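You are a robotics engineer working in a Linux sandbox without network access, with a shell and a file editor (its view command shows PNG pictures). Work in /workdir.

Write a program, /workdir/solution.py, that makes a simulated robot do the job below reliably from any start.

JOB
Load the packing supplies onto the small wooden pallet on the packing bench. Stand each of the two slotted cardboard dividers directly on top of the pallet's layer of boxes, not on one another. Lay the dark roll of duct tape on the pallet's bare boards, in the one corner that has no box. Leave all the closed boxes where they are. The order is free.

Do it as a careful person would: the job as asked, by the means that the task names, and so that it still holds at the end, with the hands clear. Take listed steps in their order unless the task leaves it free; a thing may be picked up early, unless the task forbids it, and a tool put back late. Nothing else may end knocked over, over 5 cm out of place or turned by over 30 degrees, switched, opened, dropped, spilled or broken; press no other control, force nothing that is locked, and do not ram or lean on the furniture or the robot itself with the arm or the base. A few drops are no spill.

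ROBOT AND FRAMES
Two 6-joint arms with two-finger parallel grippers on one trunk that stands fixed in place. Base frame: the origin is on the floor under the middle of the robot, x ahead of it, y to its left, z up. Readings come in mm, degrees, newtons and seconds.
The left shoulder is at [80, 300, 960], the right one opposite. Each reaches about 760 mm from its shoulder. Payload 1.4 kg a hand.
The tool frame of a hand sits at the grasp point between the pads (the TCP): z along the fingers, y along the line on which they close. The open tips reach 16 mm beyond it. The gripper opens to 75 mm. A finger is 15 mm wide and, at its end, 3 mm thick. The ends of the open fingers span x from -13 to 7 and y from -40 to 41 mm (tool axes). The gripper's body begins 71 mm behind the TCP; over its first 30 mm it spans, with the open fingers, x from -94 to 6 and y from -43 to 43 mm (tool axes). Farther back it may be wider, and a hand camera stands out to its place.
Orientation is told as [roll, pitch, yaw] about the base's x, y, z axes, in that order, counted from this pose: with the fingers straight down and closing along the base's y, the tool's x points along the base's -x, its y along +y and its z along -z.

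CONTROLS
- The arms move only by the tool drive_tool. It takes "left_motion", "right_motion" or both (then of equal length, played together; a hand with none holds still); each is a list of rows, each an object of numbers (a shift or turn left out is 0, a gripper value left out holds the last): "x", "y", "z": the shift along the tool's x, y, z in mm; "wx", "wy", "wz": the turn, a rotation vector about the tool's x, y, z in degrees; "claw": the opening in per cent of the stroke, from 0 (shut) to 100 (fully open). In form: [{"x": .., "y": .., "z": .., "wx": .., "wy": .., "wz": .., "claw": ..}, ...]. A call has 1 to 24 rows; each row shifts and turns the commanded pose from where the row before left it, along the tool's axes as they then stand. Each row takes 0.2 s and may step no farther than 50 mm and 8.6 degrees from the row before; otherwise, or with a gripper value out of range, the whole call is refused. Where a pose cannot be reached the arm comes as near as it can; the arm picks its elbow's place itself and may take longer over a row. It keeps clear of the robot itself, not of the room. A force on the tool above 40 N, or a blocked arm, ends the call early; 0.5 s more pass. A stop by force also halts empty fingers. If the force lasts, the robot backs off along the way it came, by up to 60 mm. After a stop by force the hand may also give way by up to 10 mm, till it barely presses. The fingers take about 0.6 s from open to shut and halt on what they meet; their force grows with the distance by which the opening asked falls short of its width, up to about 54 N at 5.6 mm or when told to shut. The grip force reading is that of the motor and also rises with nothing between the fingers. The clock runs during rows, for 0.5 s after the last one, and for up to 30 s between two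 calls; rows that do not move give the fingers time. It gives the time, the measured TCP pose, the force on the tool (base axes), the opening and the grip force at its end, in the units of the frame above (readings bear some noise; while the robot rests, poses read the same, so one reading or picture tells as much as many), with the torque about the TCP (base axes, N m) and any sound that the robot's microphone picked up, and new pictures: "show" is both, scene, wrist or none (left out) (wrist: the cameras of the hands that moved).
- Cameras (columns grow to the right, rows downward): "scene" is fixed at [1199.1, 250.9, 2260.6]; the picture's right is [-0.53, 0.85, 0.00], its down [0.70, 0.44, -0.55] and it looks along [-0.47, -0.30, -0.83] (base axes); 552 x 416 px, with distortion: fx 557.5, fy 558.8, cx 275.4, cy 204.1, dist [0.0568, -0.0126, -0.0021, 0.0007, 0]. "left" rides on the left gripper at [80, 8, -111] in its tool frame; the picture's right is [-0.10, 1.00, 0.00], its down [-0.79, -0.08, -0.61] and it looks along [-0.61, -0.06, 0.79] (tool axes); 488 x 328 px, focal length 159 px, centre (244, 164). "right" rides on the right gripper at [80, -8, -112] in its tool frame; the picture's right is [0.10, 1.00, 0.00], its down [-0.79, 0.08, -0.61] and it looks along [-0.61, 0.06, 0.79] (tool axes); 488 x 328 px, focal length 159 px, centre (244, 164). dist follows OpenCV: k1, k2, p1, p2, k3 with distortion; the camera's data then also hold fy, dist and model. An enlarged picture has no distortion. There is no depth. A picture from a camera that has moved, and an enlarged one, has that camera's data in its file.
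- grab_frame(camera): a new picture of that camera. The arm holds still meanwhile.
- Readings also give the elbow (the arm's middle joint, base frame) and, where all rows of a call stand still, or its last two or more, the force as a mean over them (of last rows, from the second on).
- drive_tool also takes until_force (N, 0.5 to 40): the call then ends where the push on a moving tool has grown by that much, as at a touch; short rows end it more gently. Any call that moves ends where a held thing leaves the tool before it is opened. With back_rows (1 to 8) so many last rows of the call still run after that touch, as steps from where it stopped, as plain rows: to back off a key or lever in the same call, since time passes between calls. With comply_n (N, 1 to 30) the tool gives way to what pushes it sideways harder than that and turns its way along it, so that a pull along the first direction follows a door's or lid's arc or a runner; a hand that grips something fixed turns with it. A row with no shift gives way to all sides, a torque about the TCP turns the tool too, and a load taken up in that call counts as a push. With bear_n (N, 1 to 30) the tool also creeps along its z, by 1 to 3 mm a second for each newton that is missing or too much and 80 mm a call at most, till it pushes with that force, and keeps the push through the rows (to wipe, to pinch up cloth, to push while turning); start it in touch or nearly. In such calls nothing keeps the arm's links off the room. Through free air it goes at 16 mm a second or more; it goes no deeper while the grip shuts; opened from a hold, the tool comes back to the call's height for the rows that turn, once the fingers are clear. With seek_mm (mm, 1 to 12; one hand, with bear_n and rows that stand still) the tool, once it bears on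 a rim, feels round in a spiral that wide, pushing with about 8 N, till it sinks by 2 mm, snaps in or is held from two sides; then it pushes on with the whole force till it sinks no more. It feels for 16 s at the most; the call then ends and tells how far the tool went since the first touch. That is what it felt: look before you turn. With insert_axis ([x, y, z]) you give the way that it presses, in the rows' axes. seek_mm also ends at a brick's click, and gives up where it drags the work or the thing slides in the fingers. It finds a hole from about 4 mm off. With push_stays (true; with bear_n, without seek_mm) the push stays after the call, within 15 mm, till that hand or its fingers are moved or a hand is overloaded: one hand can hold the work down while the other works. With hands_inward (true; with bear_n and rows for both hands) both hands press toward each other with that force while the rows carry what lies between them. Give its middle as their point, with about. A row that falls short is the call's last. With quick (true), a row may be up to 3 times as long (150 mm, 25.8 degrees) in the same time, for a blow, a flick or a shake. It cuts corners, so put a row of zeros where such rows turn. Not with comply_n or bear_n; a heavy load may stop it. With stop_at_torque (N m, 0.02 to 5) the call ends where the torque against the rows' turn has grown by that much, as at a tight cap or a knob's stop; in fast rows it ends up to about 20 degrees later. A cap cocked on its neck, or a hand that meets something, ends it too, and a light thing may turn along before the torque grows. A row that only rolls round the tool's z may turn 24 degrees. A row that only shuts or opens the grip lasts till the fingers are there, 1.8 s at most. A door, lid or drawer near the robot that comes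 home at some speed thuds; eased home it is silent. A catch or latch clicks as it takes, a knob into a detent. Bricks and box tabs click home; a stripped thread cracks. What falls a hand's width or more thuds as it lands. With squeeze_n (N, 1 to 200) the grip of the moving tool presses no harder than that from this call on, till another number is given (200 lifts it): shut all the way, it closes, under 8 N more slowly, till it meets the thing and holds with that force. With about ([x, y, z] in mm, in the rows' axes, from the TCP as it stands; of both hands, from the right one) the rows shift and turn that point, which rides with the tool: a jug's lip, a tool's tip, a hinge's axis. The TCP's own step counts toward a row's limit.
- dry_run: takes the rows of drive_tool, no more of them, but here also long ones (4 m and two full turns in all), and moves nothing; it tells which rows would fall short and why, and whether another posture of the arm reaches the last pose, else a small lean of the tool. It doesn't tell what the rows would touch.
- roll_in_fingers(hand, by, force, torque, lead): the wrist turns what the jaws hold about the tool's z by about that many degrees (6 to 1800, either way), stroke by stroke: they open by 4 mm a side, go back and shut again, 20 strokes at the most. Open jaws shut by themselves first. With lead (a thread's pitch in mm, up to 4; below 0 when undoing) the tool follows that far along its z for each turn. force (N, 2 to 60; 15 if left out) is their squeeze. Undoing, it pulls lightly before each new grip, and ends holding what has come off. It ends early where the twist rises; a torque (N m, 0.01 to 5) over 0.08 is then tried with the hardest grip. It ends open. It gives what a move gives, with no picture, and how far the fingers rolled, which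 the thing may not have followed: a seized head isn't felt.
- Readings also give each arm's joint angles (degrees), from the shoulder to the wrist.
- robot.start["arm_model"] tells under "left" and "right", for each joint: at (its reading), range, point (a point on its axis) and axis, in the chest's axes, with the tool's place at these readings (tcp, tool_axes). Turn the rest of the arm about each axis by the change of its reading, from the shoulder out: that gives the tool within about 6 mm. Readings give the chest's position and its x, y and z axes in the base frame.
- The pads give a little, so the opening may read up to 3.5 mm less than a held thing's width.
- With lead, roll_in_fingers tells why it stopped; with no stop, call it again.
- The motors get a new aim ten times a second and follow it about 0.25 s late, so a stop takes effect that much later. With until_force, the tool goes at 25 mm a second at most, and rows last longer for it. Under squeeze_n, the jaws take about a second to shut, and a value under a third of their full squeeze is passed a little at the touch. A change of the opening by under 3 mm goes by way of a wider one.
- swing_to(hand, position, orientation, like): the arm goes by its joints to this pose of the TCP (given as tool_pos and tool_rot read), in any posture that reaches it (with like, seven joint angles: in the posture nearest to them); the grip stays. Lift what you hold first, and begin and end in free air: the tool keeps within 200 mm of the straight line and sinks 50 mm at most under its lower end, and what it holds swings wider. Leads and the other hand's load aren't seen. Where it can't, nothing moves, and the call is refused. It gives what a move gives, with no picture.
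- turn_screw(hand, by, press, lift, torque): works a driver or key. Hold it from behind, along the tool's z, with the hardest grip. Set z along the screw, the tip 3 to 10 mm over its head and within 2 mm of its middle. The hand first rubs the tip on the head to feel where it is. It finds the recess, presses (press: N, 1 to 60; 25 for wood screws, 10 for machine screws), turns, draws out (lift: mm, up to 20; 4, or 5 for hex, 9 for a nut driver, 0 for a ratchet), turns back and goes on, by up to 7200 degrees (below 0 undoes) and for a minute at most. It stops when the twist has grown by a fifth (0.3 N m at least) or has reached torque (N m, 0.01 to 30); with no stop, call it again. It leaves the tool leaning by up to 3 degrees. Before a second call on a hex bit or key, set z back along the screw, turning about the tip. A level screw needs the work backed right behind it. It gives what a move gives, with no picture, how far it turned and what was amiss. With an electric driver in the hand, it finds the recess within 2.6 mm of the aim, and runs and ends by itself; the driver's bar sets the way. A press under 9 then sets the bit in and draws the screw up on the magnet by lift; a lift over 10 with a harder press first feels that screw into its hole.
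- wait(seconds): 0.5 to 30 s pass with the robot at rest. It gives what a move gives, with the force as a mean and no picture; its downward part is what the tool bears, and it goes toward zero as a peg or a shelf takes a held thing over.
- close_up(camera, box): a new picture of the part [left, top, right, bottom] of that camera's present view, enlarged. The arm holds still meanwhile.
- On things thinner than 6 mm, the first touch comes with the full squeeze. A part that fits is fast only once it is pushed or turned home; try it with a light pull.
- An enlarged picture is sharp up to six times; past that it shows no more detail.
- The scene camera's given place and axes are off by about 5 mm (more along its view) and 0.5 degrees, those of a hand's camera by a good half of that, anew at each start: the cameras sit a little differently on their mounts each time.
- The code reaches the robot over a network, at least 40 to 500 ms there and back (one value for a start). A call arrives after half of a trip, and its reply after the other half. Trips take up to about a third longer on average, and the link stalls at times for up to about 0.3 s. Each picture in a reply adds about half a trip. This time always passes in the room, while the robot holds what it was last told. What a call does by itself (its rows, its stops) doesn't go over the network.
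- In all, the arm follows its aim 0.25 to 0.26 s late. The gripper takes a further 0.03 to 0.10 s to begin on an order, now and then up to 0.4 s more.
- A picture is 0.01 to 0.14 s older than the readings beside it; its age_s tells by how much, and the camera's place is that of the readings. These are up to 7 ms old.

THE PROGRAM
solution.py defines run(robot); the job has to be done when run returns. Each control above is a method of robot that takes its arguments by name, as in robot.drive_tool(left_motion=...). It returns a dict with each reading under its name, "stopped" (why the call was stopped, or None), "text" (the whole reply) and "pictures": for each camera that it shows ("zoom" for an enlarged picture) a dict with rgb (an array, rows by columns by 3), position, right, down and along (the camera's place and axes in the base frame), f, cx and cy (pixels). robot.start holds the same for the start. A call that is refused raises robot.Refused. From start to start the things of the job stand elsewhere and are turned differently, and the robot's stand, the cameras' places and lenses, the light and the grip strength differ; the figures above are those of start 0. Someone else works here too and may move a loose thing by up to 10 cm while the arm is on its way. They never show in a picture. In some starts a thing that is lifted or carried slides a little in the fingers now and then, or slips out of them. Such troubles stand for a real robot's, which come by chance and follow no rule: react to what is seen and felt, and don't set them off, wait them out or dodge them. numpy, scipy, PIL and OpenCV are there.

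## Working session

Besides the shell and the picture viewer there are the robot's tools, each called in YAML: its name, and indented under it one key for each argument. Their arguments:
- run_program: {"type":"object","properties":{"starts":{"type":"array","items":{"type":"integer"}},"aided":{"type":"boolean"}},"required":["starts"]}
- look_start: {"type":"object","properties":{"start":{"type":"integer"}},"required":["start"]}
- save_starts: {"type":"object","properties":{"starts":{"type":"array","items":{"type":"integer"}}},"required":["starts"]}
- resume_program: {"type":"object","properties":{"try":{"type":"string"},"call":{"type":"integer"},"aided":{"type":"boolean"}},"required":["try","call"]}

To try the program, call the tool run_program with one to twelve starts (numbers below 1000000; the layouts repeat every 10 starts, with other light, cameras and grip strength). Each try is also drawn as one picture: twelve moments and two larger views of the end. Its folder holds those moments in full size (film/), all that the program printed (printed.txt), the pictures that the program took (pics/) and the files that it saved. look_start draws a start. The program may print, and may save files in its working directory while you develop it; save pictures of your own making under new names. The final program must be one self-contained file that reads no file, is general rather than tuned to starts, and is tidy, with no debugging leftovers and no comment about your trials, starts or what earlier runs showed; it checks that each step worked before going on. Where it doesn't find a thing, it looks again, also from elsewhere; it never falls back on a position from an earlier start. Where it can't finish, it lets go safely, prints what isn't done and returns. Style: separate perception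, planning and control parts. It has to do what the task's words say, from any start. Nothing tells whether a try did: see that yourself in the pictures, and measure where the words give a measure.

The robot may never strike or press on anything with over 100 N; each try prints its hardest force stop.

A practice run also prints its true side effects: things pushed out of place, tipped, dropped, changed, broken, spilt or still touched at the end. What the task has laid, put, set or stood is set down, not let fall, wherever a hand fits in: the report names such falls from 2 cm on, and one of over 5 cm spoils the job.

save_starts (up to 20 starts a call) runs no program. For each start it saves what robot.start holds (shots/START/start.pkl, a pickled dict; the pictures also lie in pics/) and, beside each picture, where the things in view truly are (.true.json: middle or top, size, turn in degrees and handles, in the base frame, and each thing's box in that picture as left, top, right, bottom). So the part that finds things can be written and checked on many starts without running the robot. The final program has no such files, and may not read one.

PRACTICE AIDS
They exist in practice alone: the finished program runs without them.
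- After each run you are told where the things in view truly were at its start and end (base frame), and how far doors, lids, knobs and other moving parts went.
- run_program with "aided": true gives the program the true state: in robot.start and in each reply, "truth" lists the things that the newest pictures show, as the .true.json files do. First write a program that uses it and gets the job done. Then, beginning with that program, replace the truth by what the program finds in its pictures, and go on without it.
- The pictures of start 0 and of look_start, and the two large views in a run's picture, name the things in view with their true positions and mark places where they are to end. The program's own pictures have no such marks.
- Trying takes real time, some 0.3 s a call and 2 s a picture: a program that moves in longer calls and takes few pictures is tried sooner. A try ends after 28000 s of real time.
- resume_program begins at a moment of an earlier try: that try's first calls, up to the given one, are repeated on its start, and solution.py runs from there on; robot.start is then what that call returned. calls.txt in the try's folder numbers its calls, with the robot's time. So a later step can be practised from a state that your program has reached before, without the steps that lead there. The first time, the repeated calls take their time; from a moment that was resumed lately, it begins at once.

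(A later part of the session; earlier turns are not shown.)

```bash
cd /workdir && cat src/70_job.py src/85_debug.py src/90_run.py
```

```text
# ======================================================================================
# The job
# ======================================================================================

class Job:
    def __init__(self, robot):
        link = Link(robot)
        self.hands = [Hand(link, side) for side in ("right", "left")]
        self.eyes = Eyes(link, self.hands)
        self.things = [Thing(DIVIDER_SHAPE), Thing(DIVIDER_SHAPE), Thing(TAPE_SHAPE)]
        self.pallet = self.planner = None

    def go(self, hand, goal, thing=None, held=None):
        """Takes a hand, perhaps with a thing in it, along a clear way to a pose."""
        solids = self.planner.solids(hand, thing) if self.planner else [block(ORIGIN, [340, -1500, 0], [1500, 1500, 1190])]
        route = Space(hand.arm, solids, hand.opening, held(thing.shape.points) if thing else None).route(hand.pose, goal)
        if route is None:
            raise Setback(f"no clear way for the {hand.side} hand")
        debug("route", hand.side, [r.p.round() for r in route])
        hand.travel(route, 18.0 if thing else 28.0)

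    def park(self, hand, swing=50.0):
        """Takes an empty hand up and aside, out of the scene camera's way."""
        heading = swing * np.sign(hand.arm.base[1])
        goal = Pose(hand.arm.base + turn(heading * Z) @ [310, 0, 280], tool_axes(heading, 72))
        if separation(hand.pose, goal) > 50:
            self.go(hand, goal)

    def look_from(self, hand, target, reach=290, pitch=60):
        heading = bearing(target - hand.arm.base)
        self.go(hand, Pose(hand.arm.base + turn(heading * Z) @ [reach, 0, 320], tool_axes(heading, pitch)))

    def find_pallet(self):
        for swing in (50.0, 75.0, 25.0):
            for hand in self.hands:
                self.park(hand, swing)
            self.pallet = self.eyes.find_pallet()
            if self.pallet:
                break
        else:
            raise Setback("the pallet is not to be seen")
        self.planner = Planner(self.hands, self.pallet, self.things)
        debug("pallet", self.pallet.pose.p, self.pallet.pose.yaw, self.pallet.shape.free)
        for hand, doubt in zip(self.hands, (10.0, 4.0)):
            for reach in (290, 260):
                self.look_from(hand, self.pallet.pose.p, reach)
                if self.eyes.tie(hand, self.pallet, doubt):
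                    break
            self.park(hand)
            debug("pallet", self.pallet.pose.p, self.pallet.pose.yaw, self.pallet.shape.free)

    def survey(self):
        """Finds all things anew; for one that doesn't show, it moves the arms and then looks from the hands."""
        for thing in self.things:
            thing.seen = False
        for swing in (50.0, 75.0):
            for hand in self.hands:
                self.park(hand, swing)
            self.eyes.survey(self.pallet, self.things)
            if all(thing.seen for thing in self.things):
                break
        for hand in self.hands:
            for missing in (thing for thing in self.things if not thing.seen):
                self.look_from(hand, missing.pose.p if missing.pose else hand.arm.base + X)
                self.eyes.survey(self.pallet, self.things, hand)
            self.park(hand)
        self.planner.note_supplies()
        debug("survey", [f"{t.name} {t.seen} {t.pose.p if t.pose else None} {t.pose.yaw if t.pose else 0:.0f};" for t in self.things])

    def close_in(self, thing, hand, stage, within, stride):
        """Brings a hand to a pose in a thing's frame, and has its camera confirm that it is there."""
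        for _ in range(3):
            hand.reach(thing.pose @ stage, within, stride)
            if not self.eyes.follow(hand, thing, self.pallet.boxes()):
                raise Setback(f"the {thing.name} is not where it was")
            if np.linalg.norm(hand.pose.p - thing.pose(stage.p)) < within:
                return
        if np.linalg.norm(hand.pose.p - thing.pose(stage.p)) > 2 * within:
            raise Setback(f"the {hand.side} hand doesn't get to the {thing.name}")

    def pick(self, thing, hand, grip):
        """Closes in on a thing stage by stage and grips it. Gives its pose in the tool frame."""
        hand.set_opening(grip.opening)
        self.go(hand, thing.pose @ grip.approach[0])
        passed = []
        try:
            for stage, within, stride in zip((*grip.approach, grip.pose), (25.0, 6.0, 4.0)[:len(grip.approach)] + (2.5,),
                                             (30.0, 30.0, 15.0)[:len(grip.approach)] + (25.0 if thing.shape.symmetry else 7.0,)):
                self.close_in(thing, hand, stage, within, stride)
                passed.append(hand.pose)
            debug_grip(self, hand, thing, grip)
            hand.set_opening(0)
            debug("grip", hand.opening, hand._reading("finger_force"))
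            if not hand.holds(grip.widths):
                raise Setback(f"the fingers missed the {thing.name}")
        except Setback:
            hand.set_opening(grip.opening)
            for pose in reversed(passed):
                hand.reach(pose, 15.0)
            raise
        return hand.pose.inverse() @ thing.pose

    def check_hold(self, thing, hand, grip, held):
        """How a thing now lies in the fingers, as its pose in the tool frame."""
        if not hand.holds(grip.widths):
            raise Setback(f"the {thing.name} slipped out")
        held = self.eyes.in_fingers(hand, thing.shape, held) or held
        debug("held", hand.opening, (hand.pose @ held).tilt, held.inverse().p)
        return held

    def set_down(self, thing, hand, grip, held, place):
        """Carries a held thing over its place, lowers it under the cameras' eyes and lets go."""
        hover = HOVER[thing.name]
        self.go(hand, (place @ held.inverse()).shifted(hover * Z), thing, held)
        cover = self.pallet.boxes() + solids_of(self.things, thing)
        for height in (0.5 * hover, 10.0, 2.0):
            held = self.check_hold(thing, hand, grip, held)
            held = self.eyes.locate_load(hand, thing.shape, held, cover) or held
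            debug("hover", (hand.pose @ held).p - place.p, (hand.pose @ held).tilt)
            hand.reach((place @ held.inverse()).shifted(height * Z), 3.0, 15.0)
        touched = hand.press_down(12.0)
        debug("down", touched, (hand.pose @ held).p - place.p)
        debug_truth(self, thing, hand)
        hand.set_opening(50.0)
        thing.pose = place
        away = hand.pose.p - place(grip.pose.p)
        for stage in grip.approach[:0:-1]:
            hand.reach(Pose(place(stage.p) + away, hand.pose.R), 10.0, 30.0)

    def next_thing(self):
        waiting = [thing for thing in self.things if thing.seen and not self.pallet.holds(thing)]
        return max(waiting, key=lambda thing: (thing.shape is DIVIDER_SHAPE, thing.pose.p[2]), default=None)

    def work(self):
        self.find_pallet()
        for _ in range(7):
            self.survey()
            thing = self.next_thing()
            if thing is None or not all(thing.seen for thing in self.things):
                return
            move = self.planner.plan(thing)
            if move is None:
                print("no plan")
                return
            debug("plan", thing.name, thing.pose.p, move.hand.side, move.grip.pose.p, "pitch", 180 - move.grip.pose.tilt, move.place.p, move.place.yaw)
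            hand, grip = move.hand, move.grip
            try:
                held = self.pick(thing, hand, grip)
                hand.reach(hand.pose.shifted(LIFT * Z), 8.0, 15.0)
                held = self.check_hold(thing, hand, grip, held)
                self.set_down(thing, hand, grip, held, move.place)
            except Setback as setback:
                print(setback)
                if hand.holds(grip.widths):
                    return


import pickle
np.set_printoptions(precision=1, suppress=True)
LOG = []
CLOCK = {}
def fmt(a):
    if isinstance(a, Fit): return f"<{a.pose.p} yaw {a.pose.yaw:.1f} tilt {a.pose.tilt:.1f} s {a.support:.2f} n {a.extent:.0f}>"
    if isinstance(a, (float, np.floating)): return f"{a:.2f}"
    if isinstance(a, list): return " ".join(fmt(x) for x in a)
    return str(a)
def debug(*a):
    with open("debug.txt", "a") as f: f.write(f"{CLOCK.get('t', 0):.0f} " + " ".join(fmt(x) for x in a) + "\n")
_print = print
def print(*a): _print(*a); debug("PRINT", *a)
def overlay(view, items):
    im = view.rgb[:, :, ::-1].copy()
    for shape, pose, col in items:
        e = shape.seen_from(pose.local(view.pose.p)); e = e[view.depth(pose(middles(e))) > 15]
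        for p, q in zip(view.project(pose(e[:, :3])), view.project(pose(e[:, 3:6]))):
            p, q = p + (q - p) * .25, p + (q - p) * .75
            if np.abs([p, q]).max() < 5000: cv2.line(im, tuple((p * 16).astype(int)), tuple((q * 16).astype(int)), col, 1, cv2.LINE_AA, 4)
    return im
def debug_fit(what, shape, guess, fit, view, hand=None):
    k = len(LOG); LOG.append(0)
    debug(what, k, getattr(shape, "name", "layer"), fit, "moved", fit.pose.p - guess.p, *(["tcp in thing", fit.pose.local(hand.pose.p)] if hand else []))
    cv2.imwrite(f"fit{k:03d}.jpg", overlay(view, [(shape, guess, (0, 0, 255)), (shape, fit.pose, (0, 255, 0))]))
def debug_truth(job, thing, hand):
    if not job.eyes.scene.link.robot.start.get("truth"): return
    r = job.eyes.scene.link.robot.close_up(camera="scene", box=job.eyes.scene.whole.window(hand.pose.p[None], 60))
    if r.get("truth"): debug("TRUE", [(o["centre"], o["yaw"], o["tilt"]) for o in r["truth"] if thing.name in o["name"]])
def debug_grip(job, hand, thing, grip):
    debug("grip miss", thing.pose.local(hand.pose.p) - grip.pose.p, turn_vector(hand.pose.R @ (thing.pose @ grip.pose).R.T), "thing", thing.pose.p)
    debug_truth(job, thing, hand)


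_drive0 = Hand._drive
def _drive1(self, rows):
    try: _drive0(self, rows)
    finally:
        r = self.link.readings
        CLOCK['t'] = r['time_s']
        with open("moves.txt", "a") as f: f.write(f"{r['time_s']} {self.side} n{len(rows)} true {self.pose.p} aim {self.arm.pose(self.command).p} op {self.opening} F {self._reading('contact_force')} q {self.joints.round(2).tolist()} lead {(self.command - self.joints).round(2).tolist()} {r['stopped'] or ''} {[k for k in r['text'].split(chr(10)) if ':' not in k or 'sound' in k or 'hear' in k]}\n")
Hand._drive = _drive1


def run(robot):
    Job(robot).work()
```

```bash
cd /workdir && ls runs/007_start1 && tail -40 runs/007_start1/debug.txt && tail -50 runs/007_start1/moves.txt | cut -c1-260
```

```text
calls.txt
debug.txt
film
film.png
fit000.jpg
fit001.jpg
fit002.jpg
fit003.jpg
fit004.jpg
fit005.jpg
fit006.jpg
fit007.jpg
fit008.jpg
fit009.jpg
fit010.jpg
fit011.jpg
fit012.jpg
fit013.jpg
fit014.jpg
fit015.jpg
fit016.jpg
fit017.jpg
fit018.jpg
fit019.jpg
fit020.jpg
fit021.jpg
fit022.jpg
fit023.jpg
fit024.jpg
fit025.jpg
fit026.jpg
fit027.jpg
fit028.jpg
fit029.jpg
fit030.jpg
fit031.jpg
fit032.jpg
fit033.jpg
fit034.jpg
fit035.jpg
fit036.jpg
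fit037.jpg
fit038.jpg
fit039.jpg
fit040.jpg
fit041.jpg
fit042.jpg
fit043.jpg
fit044.jpg
fit045.jpg
fit046.jpg
fit047.jpg
fit048.jpg
fit049.jpg
fit050.jpg
fit051.jpg
fit052.jpg
fit053.jpg
fit054.jpg
fit055.jpg
fit056.jpg
fit057.jpg
fit058.jpg
fit059.jpg
fit060.jpg
fit061.jpg
moves.txt
pics
printed.txt
solution.py
265 measure 45 divider <[ 665.4 -106.6 1068. ] yaw 0.0 tilt 0.6 s 0.88 n 53> moved [-0. -0. -0.]
265 measure 46 tape <[712.9 266.  969.1] yaw -1.0 tilt 0.1 s 0.91 n 79> moved [-9.2  0.6 -5.5]
265 survey divider True [ 603.7 -388.5 1068. ] 0; divider True [ 665.4 -106.6 1068. ] 0; tape True [712.9 266.  969.1] -1;
265 plan tape [712.9 266.  969.1] left [ -7.3 -44.8  44.4] pitch 58.00 [468.3 -49.4 960.3] -35.06
268 route left [ 631.  236. 1109.]
273 sight 47 tape <[715.2 267.4 968.1] yaw -1.1 tilt 0.3 s 0.95 n 73> moved [ 2.3  1.4 -1. ] tcp in thing [-83.7 -32.8 140.1]
273 learn left [-0.2 -0.2  0.1 -2.8 -1.   0.8] 0.57 [ 0.1 -0.4  1.3  2.2  1.2 -2.5]
279 sight 48 tape <[714.5 264.9 972.5] yaw -1.2 tilt 0.3 s 0.88 n 77> moved [-0.5 -1.   2.4] tcp in thing [-25.6 -40.8  83.2]
279 learn left [ 0.2  0.1  0.   0.6  0.7 -2.5] 0.23 [ 0.1 -0.3  1.4  2.   1.3 -2.4]
283 sight 49 tape <[718.8 264.9 972.3] yaw -1.7 tilt 0.4 s 0.96 n 31> moved [ 3.8 -0.9  1.7] tcp in thing [-13.4 -44.4  68.9]
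283 learn left [ 0.  -0.2  0.6 -3.6  0.7 -1.8] 1.00 [ 0.1 -0.3  1.5  1.8  1.6 -2.5]
292 PRINT the left hand can't reach that far
292 route left [ 259.  538. 1240.]
297 measure 50 divider <[ 603.6 -388.6 1067.9] yaw 0.3 tilt 0.3 s 0.89 n 47> moved [-0.1 -0.1 -0.1]
297 measure 51 divider <[ 665.4 -106.6 1068. ] yaw 0.0 tilt 0.6 s 0.88 n 53> moved [-0. -0. -0.]
297 measure 52 tape <[712.9 266.  969.2] yaw -1.4 tilt 0.1 s 0.92 n 79> moved [-6.2  0.4 -3.5]
297 survey divider True [ 603.6 -388.6 1067.9] 0; divider True [ 665.4 -106.6 1068. ] 0; tape True [712.9 266.  969.2] -1;
297 plan tape [712.9 266.  969.2] left [ -7.  -44.8  44.4] pitch 58.00 [468.3 -49.4 960.3] -35.06
300 route left [ 631.  236. 1109.]
305 sight 53 tape <[716.3 268.3 968.7] yaw -1.4 tilt 0.2 s 0.95 n 73> moved [ 3.3  2.3 -0.5] tcp in thing [-84.  -33.4 140. ]
305 learn left [-0.3 -0.1  0.  -3.5 -1.6  0.6] 0.58 [-0.  -0.6  1.5  2.   1.5 -2.8]
311 sight 54 tape <[714.2 264.3 972.2] yaw -1.6 tilt 0.2 s 0.88 n 77> moved [-0.9 -1.6  2.2] tcp in thing [-24.8 -40.4  84.3]
311 learn left [ 0.1  0.   0.1  1.1  1.4 -2.2] 0.23 [ 0.1 -0.4  1.6  1.8  1.6 -2.7]
316 sight 55 tape <[720.3 265.9 974. ] yaw -2.2 tilt 0.2 s 0.95 n 30> moved [5.5 0.1 3.5] tcp in thing [-12.5 -45.4  61.9]
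316 learn left [-0.  -0.   0.7 -5.  -0.2 -3.5] 1.23 [-0.  -0.4  1.7  1.8  1.9 -3. ]
325 PRINT the left hand can't reach that far
325 route left [ 259.  538. 1240.]
329 measure 56 divider <[ 603.7 -388.5 1068. ] yaw 0.3 tilt 0.3 s 0.89 n 47> moved [0.  0.1 0. ]
329 measure 57 divider <[ 665.4 -106.6 1068. ] yaw 0.0 tilt 0.6 s 0.88 n 53> moved [0. 0. 0.]
329 measure 58 tape <[712.9 266.  969.1] yaw -1.8 tilt 0.1 s 0.91 n 79> moved [-7.   0.4 -4. ]
329 survey divider True [ 603.7 -388.5 1068. ] 0; divider True [ 665.4 -106.6 1068. ] 0; tape True [712.9 266.  969.1] -2;
329 plan tape [712.9 266.  969.1] left [ -6.7 -44.9  44.4] pitch 58.00 [468.3 -49.4 960.3] -35.06
333 route left [ 631.  236. 1109.]
338 sight 59 tape <[715.  268.3 967.2] yaw -1.7 tilt 0.3 s 0.96 n 73> moved [ 2.1  2.3 -1.9] tcp in thing [-83.1 -35.5 140. ]
338 learn left [-0.1 -0.2 -0.1 -2.7 -1.8  1.6] 0.47 [-0.2 -0.6  1.7  1.8  1.8 -3. ]
343 sight 60 tape <[714.3 263.6 972.1] yaw -2.1 tilt 0.3 s 0.89 n 77> moved [-0.3 -2.4  2.5] tcp in thing [-24.2 -39.9  83.8]
343 learn left [ 0.2  0.1  0.2  0.5  2.  -2.7] 0.28 [-0.1 -0.5  1.9  1.7  2.  -2.9]
347 sight 61 tape <[718.1 264.6 971.8] yaw -2.5 tilt 0.5 s 0.95 n 31> moved [ 3.3 -1.2  1.4] tcp in thing [-10.9 -43.2  69. ]
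347 learn left [ 0.1 -0.3  0.6 -3.2  1.  -1.6] 0.95 [-0.1 -0.5  1.9  1.4  2.3 -2.9]
356 PRINT the left hand can't reach that far
259.8 left n3 true [ 642.3  233.1 1094.5] aim [ 641.1  234.5 1102.4] op 58.0 F [7.7, -1.2, 3.4] q [5.5, 34.15, 50.01, 34.87, 83.63, -5.61] lead [-0.16, -0.39, -0.79, 0.52, -0.17, -0.2]  []
260.8 left n2 true [ 631.7  234.2 1108.2] aim [ 628.8  235.5 1117.8] op 58.0 F [-1.1, -0.4, -3.5] q [5.52, 32.21, 49.82, 36.99, 83.75, -5.6] lead [-0.17, -0.7, -0.7, 0.69, -0.24, -0.07]  []
265.1 left n18 true [ 263.1  539.1 1235.7] aim [ 259.4  537.6 1240. ] op 58.0 F [0.6, -2.1, -5.5] q [-49.12, -26.3, 90.54, 40.96, 89.61, -1.87] lead [-0.75, -0.38, -0.65, 0.62, -0.87, -0.48]  []
268.2 left n1 true [ 262.9  539.3 1235.9] aim [ 259.4  537.6 1240. ] op 58.0 F [1.6, -0.1, -0.7] q [-49.25, -26.28, 90.47, 41.0, 89.5, -1.9] lead [-0.63, -0.4, -0.58, 0.57, -0.75, -0.45]  []
272.4 left n18 true [ 628.   238.8 1113.1] aim [ 631.3  235.9 1108.6] op 58.0 F [-10.4, 1.6, -6.2] q [5.15, 30.26, 52.36, 35.5, 84.19, -4.63] lead [0.2, 1.72, -2.24, 1.36, -0.38, -0.71]  []
273.3 left n1 true [ 631.6  236.  1108.4] aim [ 634.4  233.  1103.9] op 58.0 F [-3.6, 1.0, -3.0] q [5.24, 32.32, 49.49, 37.34, 83.39, -5.66] lead [0.32, 1.38, -1.61, 0.87, 0.04, -0.39]  []
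276.3 left n3 true [ 647.1  231.4 1088.5] aim [ 652.3  228.6 1086.8] op 58.0 F [-7.7, 1.5, -2.3] q [5.44, 36.7, 46.87, 36.6, 83.35, -5.69] lead [0.34, 1.26, -1.44, -0.18, 0.39, -0.23]  []
277.5 left n3 true [ 671.5  226.9 1074.8] aim [ 673.5  225.6 1071.2] op 58.0 F [-9.6, 0.9, -4.8] q [5.75, 42.36, 41.55, 34.9, 83.77, -5.6] lead [0.28, 0.38, 0.19, -0.56, 0.63, -0.02]  []
278.7 left n3 true [ 688.3  225.2 1056.2] aim [ 689.2  223.8 1050.8] op 58.0 F [3.8, 1.0, 1.1] q [5.91, 46.89, 38.1, 33.67, 84.38, -5.45] lead [0.25, 0.7, -0.4, 0.26, 0.55, 0.16]  []
281.5 left n2 true [ 698.6  223.9 1047.2] aim [ 698.7  222.2 1041.3] op 58.0 F [-12.5, 1.7, -4.4] q [6.0, 49.9, 34.62, 33.72, 84.45, -5.43] lead [0.25, 1.74, -2.73, 2.19, 0.46, 0.34]  []
282.6 left n2 true [ 705.7  222.1 1041.2] aim [ 706.   219.7 1032.6] op 58.0 F [-11.9, 1.3, -3.0] q [6.08, 55.38, 25.19, 38.42, 84.53, -4.89] lead [0.28, 2.73, -4.23, 2.82, 0.3, 0.19]  []
285.1 left n1 true [ 705.   221.5 1041.7] aim [ 706.4  220.2 1033. ] op 58.0 F [-8.8, 0.5, -3.4] q [6.19, 54.92, 25.94, 38.23, 84.55, -4.9] lead [0.17, 3.19, -4.97, 3.01, 0.28, 0.2]  []
286.1 left n2 true [ 690.6  224.  1036.4] aim [ 692.5  224.1 1046.7] op 58.0 F [12.9, -0.8, 4.7] q [6.08, 50.0, 34.83, 36.5, 84.39, -5.09] lead [-0.02, 0.03, -1.56, 0.2, -0.04, -0.28]  []
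287.5 left n4 true [ 690.3  224.6 1054.4] aim [ 690.6  225.7 1064.5] op 58.0 F [9.2, -1.3, 2.8] q [6.01, 47.65, 36.69, 34.44, 84.26, -5.33] lead [-0.13, -0.78, -0.0, -0.54, -0.23, -0.52]  []
288.8 left n3 true [ 676.3  226.7 1068.7] aim [ 675.6  228.3 1078.3] op 58.0 F [8.8, -1.2, 3.5] q [5.91, 43.17, 41.33, 34.2, 84.07, -5.41] lead [-0.2, -0.89, 0.12, -0.37, -0.36, -0.51]  []
290.0 left n3 true [ 660.4  229.6 1083. ] aim [ 659.7  231.3 1091.7] op 58.0 F [9.6, -0.9, 3.3] q [5.69, 38.69, 45.58, 34.45, 83.68, -5.51] lead [-0.23, -0.52, -0.54, 0.17, -0.4, -0.48]  []
291.2 left n3 true [ 647.   231.9 1095.8] aim [ 644.9  234.  1104.9] op 58.0 F [9.8, -1.9, 2.9] q [5.46, 35.71, 47.29, 35.97, 83.19, -5.62] lead [-0.24, -0.75, -0.38, 0.35, -0.29, -0.42]  []
292.4 left n3 true [ 631.5  234.5 1115.6] aim [ 628.6  237.  1119.3] op 58.0 F [11.9, -0.5, 5.4] q [5.34, 31.97, 49.01, 37.39, 83.14, -5.61] lead [-0.32, -0.49, -0.14, 0.66, -0.45, -0.46]  []
296.7 left n18 true [ 260.4  538.8 1236.3] aim [ 259.4  537.6 1240. ] op 58.0 F [1.9, -0.3, -1.1] q [-50.24, -26.65, 90.56, 41.3, 87.87, -2.38] lead [0.3, 0.08, -0.92, 0.65, 0.52, -0.17]  []
300.1 left n1 true [ 260.2  538.9 1236.5] aim [ 259.4  537.6 1240. ] op 58.0 F [0.9, -0.4, -2.4] q [-50.2, -26.64, 90.51, 41.34, 88.0, -2.39] lead [0.26, 0.06, -0.86, 0.62, 0.38, -0.16]  []
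304.3 left n18 true [ 630.3  238.1 1111.1] aim [ 631.4  235.9 1108.7] op 58.0 F [-8.2, 1.7, -4.7] q [5.14, 30.72, 52.15, 35.37, 83.86, -4.93] lead [0.13, 1.39, -2.35, 1.91, -0.43, -0.59]  []
305.1 left n1 true [ 631.7  236.7 1108.5] aim [ 632.2  233.7 1106.3] op 58.0 F [-10.7, 0.6, -7.1] q [5.19, 32.4, 49.27, 37.68, 83.37, -5.72] lead [0.22, 1.11, -1.83, 1.5, -0.36, -0.4]  []
308.2 left n3 true [ 645.4  232.5 1089.9] aim [ 649.8  228.9 1089. ] op 58.0 F [-8.3, 0.6, -4.0] q [5.32, 36.52, 46.7, 37.15, 83.35, -5.74] lead [0.29, 1.27, -1.7, 0.16, -0.13, -0.3]  []
309.5 left n3 true [ 670.7  227.4 1074.5] aim [ 672.6  224.8 1071.9] op 58.0 F [-11.3, 2.0, -5.0] q [5.57, 42.05, 42.18, 34.61, 83.42, -5.68] lead [0.3, 0.82, -0.94, 0.31, 0.25, -0.18]  []
310.7 left n3 true [ 687.9  225.3 1055.5] aim [ 689.   222.6 1051.7] op 58.0 F [-15.0, 2.0, -6.0] q [5.67, 46.89, 38.19, 33.74, 83.62, -5.73] lead [0.39, 1.27, -1.88, 1.25, 0.61, 0.06]  []
313.8 left n3 true [ 697.8  224.4 1046.9] aim [ 698.2  221.4 1041.7] op 58.0 F [-11.2, 0.9, -4.6] q [5.81, 50.06, 34.22, 34.33, 83.74, -5.67] lead [0.43, 2.06, -3.44, 2.53, 0.72, 0.22]  []
314.8 left n2 true [ 705.6  220.2 1034.8] aim [ 706.   218.4 1033.1] op 58.0 F [-11.8, 1.2, -3.7] q [6.25, 54.82, 27.53, 37.14, 84.35, -5.38] lead [0.25, 3.37, -6.76, 4.24, 0.47, 0.31]  []
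315.6 left n1 true [ 705.1  220.1 1043.5] aim [ 706.4  219.6 1036.8] op 58.0 F [-10.5, 1.5, -3.6] q [6.23, 56.01, 23.42, 39.66, 84.21, -5.42] lead [0.1, 3.49, -5.96, 3.44, 0.35, 0.43]  []
316.5 left n1 true [ 706.3  220.7 1036.7] aim [ 708.2  220.7 1032.4] op 58.0 F [-9.1, 0.7, -2.8] q [6.15, 56.51, 23.71, 39.4, 84.27, -5.05] lead [0.01, 3.11, -5.46, 2.9, 0.18, 0.19]  []
318.9 left n1 true [ 706.2  220.7 1035.1] aim [ 708.2  220.4 1031.6] op 58.0 F [-6.1, 0.5, -2.0] q [6.13, 56.55, 23.75, 39.42, 84.26, -5.08] lead [0.04, 3.07, -5.5, 2.87, 0.19, 0.22]  []
319.9 left n2 true [ 703.1  222.6 1030.2] aim [ 701.3  223.  1042.5] op 58.0 F [-5.1, 0.7, -3.6] q [5.97, 56.0, 25.16, 39.68, 84.18, -5.18] lead [-0.06, -1.9, 1.63, -1.0, -0.2, -0.13]  []
321.2 left n3 true [ 686.   225.  1065.6] aim [ 686.3  226.7 1066.4] op 58.0 F [5.3, -1.2, 3.2] q [5.74, 46.1, 37.25, 34.58, 83.34, -5.72] lead [-0.18, -1.08, 2.25, -1.84, -0.24, -0.4]  []
322.4 left n3 true [ 667.7  228.7 1073.4] aim [ 667.4  230.  1080.9] op 58.0 F [9.8, -1.7, 4.6] q [5.52, 40.3, 45.05, 33.21, 83.16, -5.75] lead [-0.13, -0.55, -0.2, -0.14, -0.17, -0.41]  []
323.6 left n3 true [ 652.6  231.1 1097.7] aim [ 648.4  232.9 1102.7] op 58.0 F [7.8, -1.1, 3.3] q [5.41, 36.17, 46.93, 34.43, 83.1, -5.75] lead [-0.15, -0.42, -0.79, 1.56, -0.18, -0.49]  []
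324.9 left n3 true [ 629.8  235.  1110.6] aim [ 626.   236.8 1115.1] op 58.0 F [10.6, -0.7, 5.8] q [5.16, 32.55, 48.2, 38.75, 82.73, -6.05] lead [-0.1, -0.68, -0.05, 0.78, 0.05, -0.32]  []
329.1 left n18 true [ 261.7  536.6 1237.4] aim [ 259.4  537.6 1240. ] op 58.0 F [2.1, -1.1, 0.0] q [-49.26, -26.52, 89.88, 41.8, 88.85, -2.43] lead [-0.79, 0.02, -0.51, 0.24, -0.77, -0.53]  []
332.6 left n1 true [ 261.3  536.8 1237.5] aim [ 259.4  537.6 1240. ] op 58.0 F [1.2, -1.8, -1.7] q [-49.44, -26.51, 89.84, 41.83, 88.67, -2.45] lead [-0.61, 0.01, -0.47, 0.2, -0.59, -0.51]  []
336.9 left n18 true [ 629.2  237.1 1111.7] aim [ 631.3  235.9 1108.7] op 58.0 F [-11.4, 1.0, -7.7] q [5.2, 30.69, 51.81, 35.72, 83.8, -5.23] lead [-0.03, 1.5, -2.28, 1.64, -0.64, -0.71]  []
337.7 left n1 true [ 631.6  235.2 1107.4] aim [ 633.3  234.6 1105.5] op 58.0 F [-7.0, 0.7, -5.6] q [5.17, 32.12, 49.96, 37.0, 82.91, -6.02] lead [-0.02, 1.57, -2.71, 2.01, -0.39, -0.65]  []
340.8 left n3 true [ 648.   232.2 1090.6] aim [ 650.9  230.2 1088.8] op 58.0 F [-7.8, 1.5, -4.0] q [5.14, 36.91, 46.18, 36.8, 82.85, -6.14] lead [0.17, 1.1, -1.49, 0.52, -0.07, -0.42]  []
342.0 left n3 true [ 668.5  227.5 1073.6] aim [ 670.9  226.1 1070.6] op 58.0 F [-9.7, 1.7, -4.3] q [5.53, 41.96, 42.04, 35.43, 83.4, -6.06] lead [0.12, 0.51, -0.1, -0.5, -0.04, -0.18]  []
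343.2 left n3 true [ 688.7  225.1 1055.9] aim [ 689.2  223.9 1050.9] op 58.0 F [-13.0, 1.1, -5.3] q [5.52, 47.02, 37.97, 33.65, 83.22, -5.96] lead [0.21, 0.61, -0.36, 0.32, 0.43, 0.05]  []
346.0 left n2 true [ 699.1  224.6 1049. ] aim [ 698.5  222.8 1041.2] op 58.0 F [-11.3, 1.3, -4.1] q [5.77, 50.77, 32.48, 35.14, 83.8, -5.7] lead [0.18, 0.78, -0.42, 0.73, 0.08, 0.05]  []
347.2 left n3 true [ 706.5  222.  1040.5] aim [ 706.   219.6 1030.9] op 58.0 F [-11.9, 1.9, -4.4] q [5.88, 55.09, 26.05, 37.69, 83.65, -5.44] lead [0.24, 1.91, -2.46, 2.01, 0.09, 0.03]  []
349.7 left n1 true [ 706.5  222.9 1041.4] aim [ 706.7  220.4 1031.4] op 58.0 F [-10.4, 1.5, -2.5] q [5.88, 54.73, 26.62, 37.48, 83.66, -5.44] lead [0.23, 2.27, -3.03, 2.22, 0.09, 0.03]  []
350.9 left n3 true [ 692.4  225.  1043.5] aim [ 691.   224.5 1045.1] op 58.0 F [11.1, -1.5, 5.3] q [5.73, 49.6, 34.72, 35.87, 83.31, -5.54] lead [0.01, -0.22, -0.03, 0.35, -0.34, -0.48]  []
352.2 left n3 true [ 675.7  226.7 1053.2] aim [ 675.5  226.6 1061.6] op 58.0 F [11.5, -0.5, 4.8] q [5.72, 44.81, 40.33, 35.97, 83.24, -5.55] lead [-0.08, -0.79, 0.21, -0.51, -0.49, -0.57]  []
353.4 left n3 true [ 664.3  227.  1078.5] aim [ 660.9  229.2 1084.8] op 58.0 F [6.5, -1.2, 2.5] q [5.61, 40.46, 43.27, 35.51, 82.48, -5.73] lead [-0.17, -1.56, 1.62, -0.73, -0.11, -0.57]  []
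354.6 left n3 true [ 645.3  230.2 1092.6] aim [ 642.4  233.6 1099.1] op 58.0 F [7.7, -0.7, 3.6] q [5.51, 34.86, 49.38, 34.78, 82.52, -5.94] lead [-0.27, -0.75, -0.14, 0.61, 0.01, -0.47]  []
355.8 left n3 true [ 631.4  234.1 1110.9] aim [ 627.4  236.9 1116.1] op 58.0 F [5.0, -0.9, 2.8] q [5.24, 31.55, 50.65, 36.3, 82.45, -6.06] lead [-0.22, -0.25, -1.15, 1.77, -0.05, -0.35]  []
```

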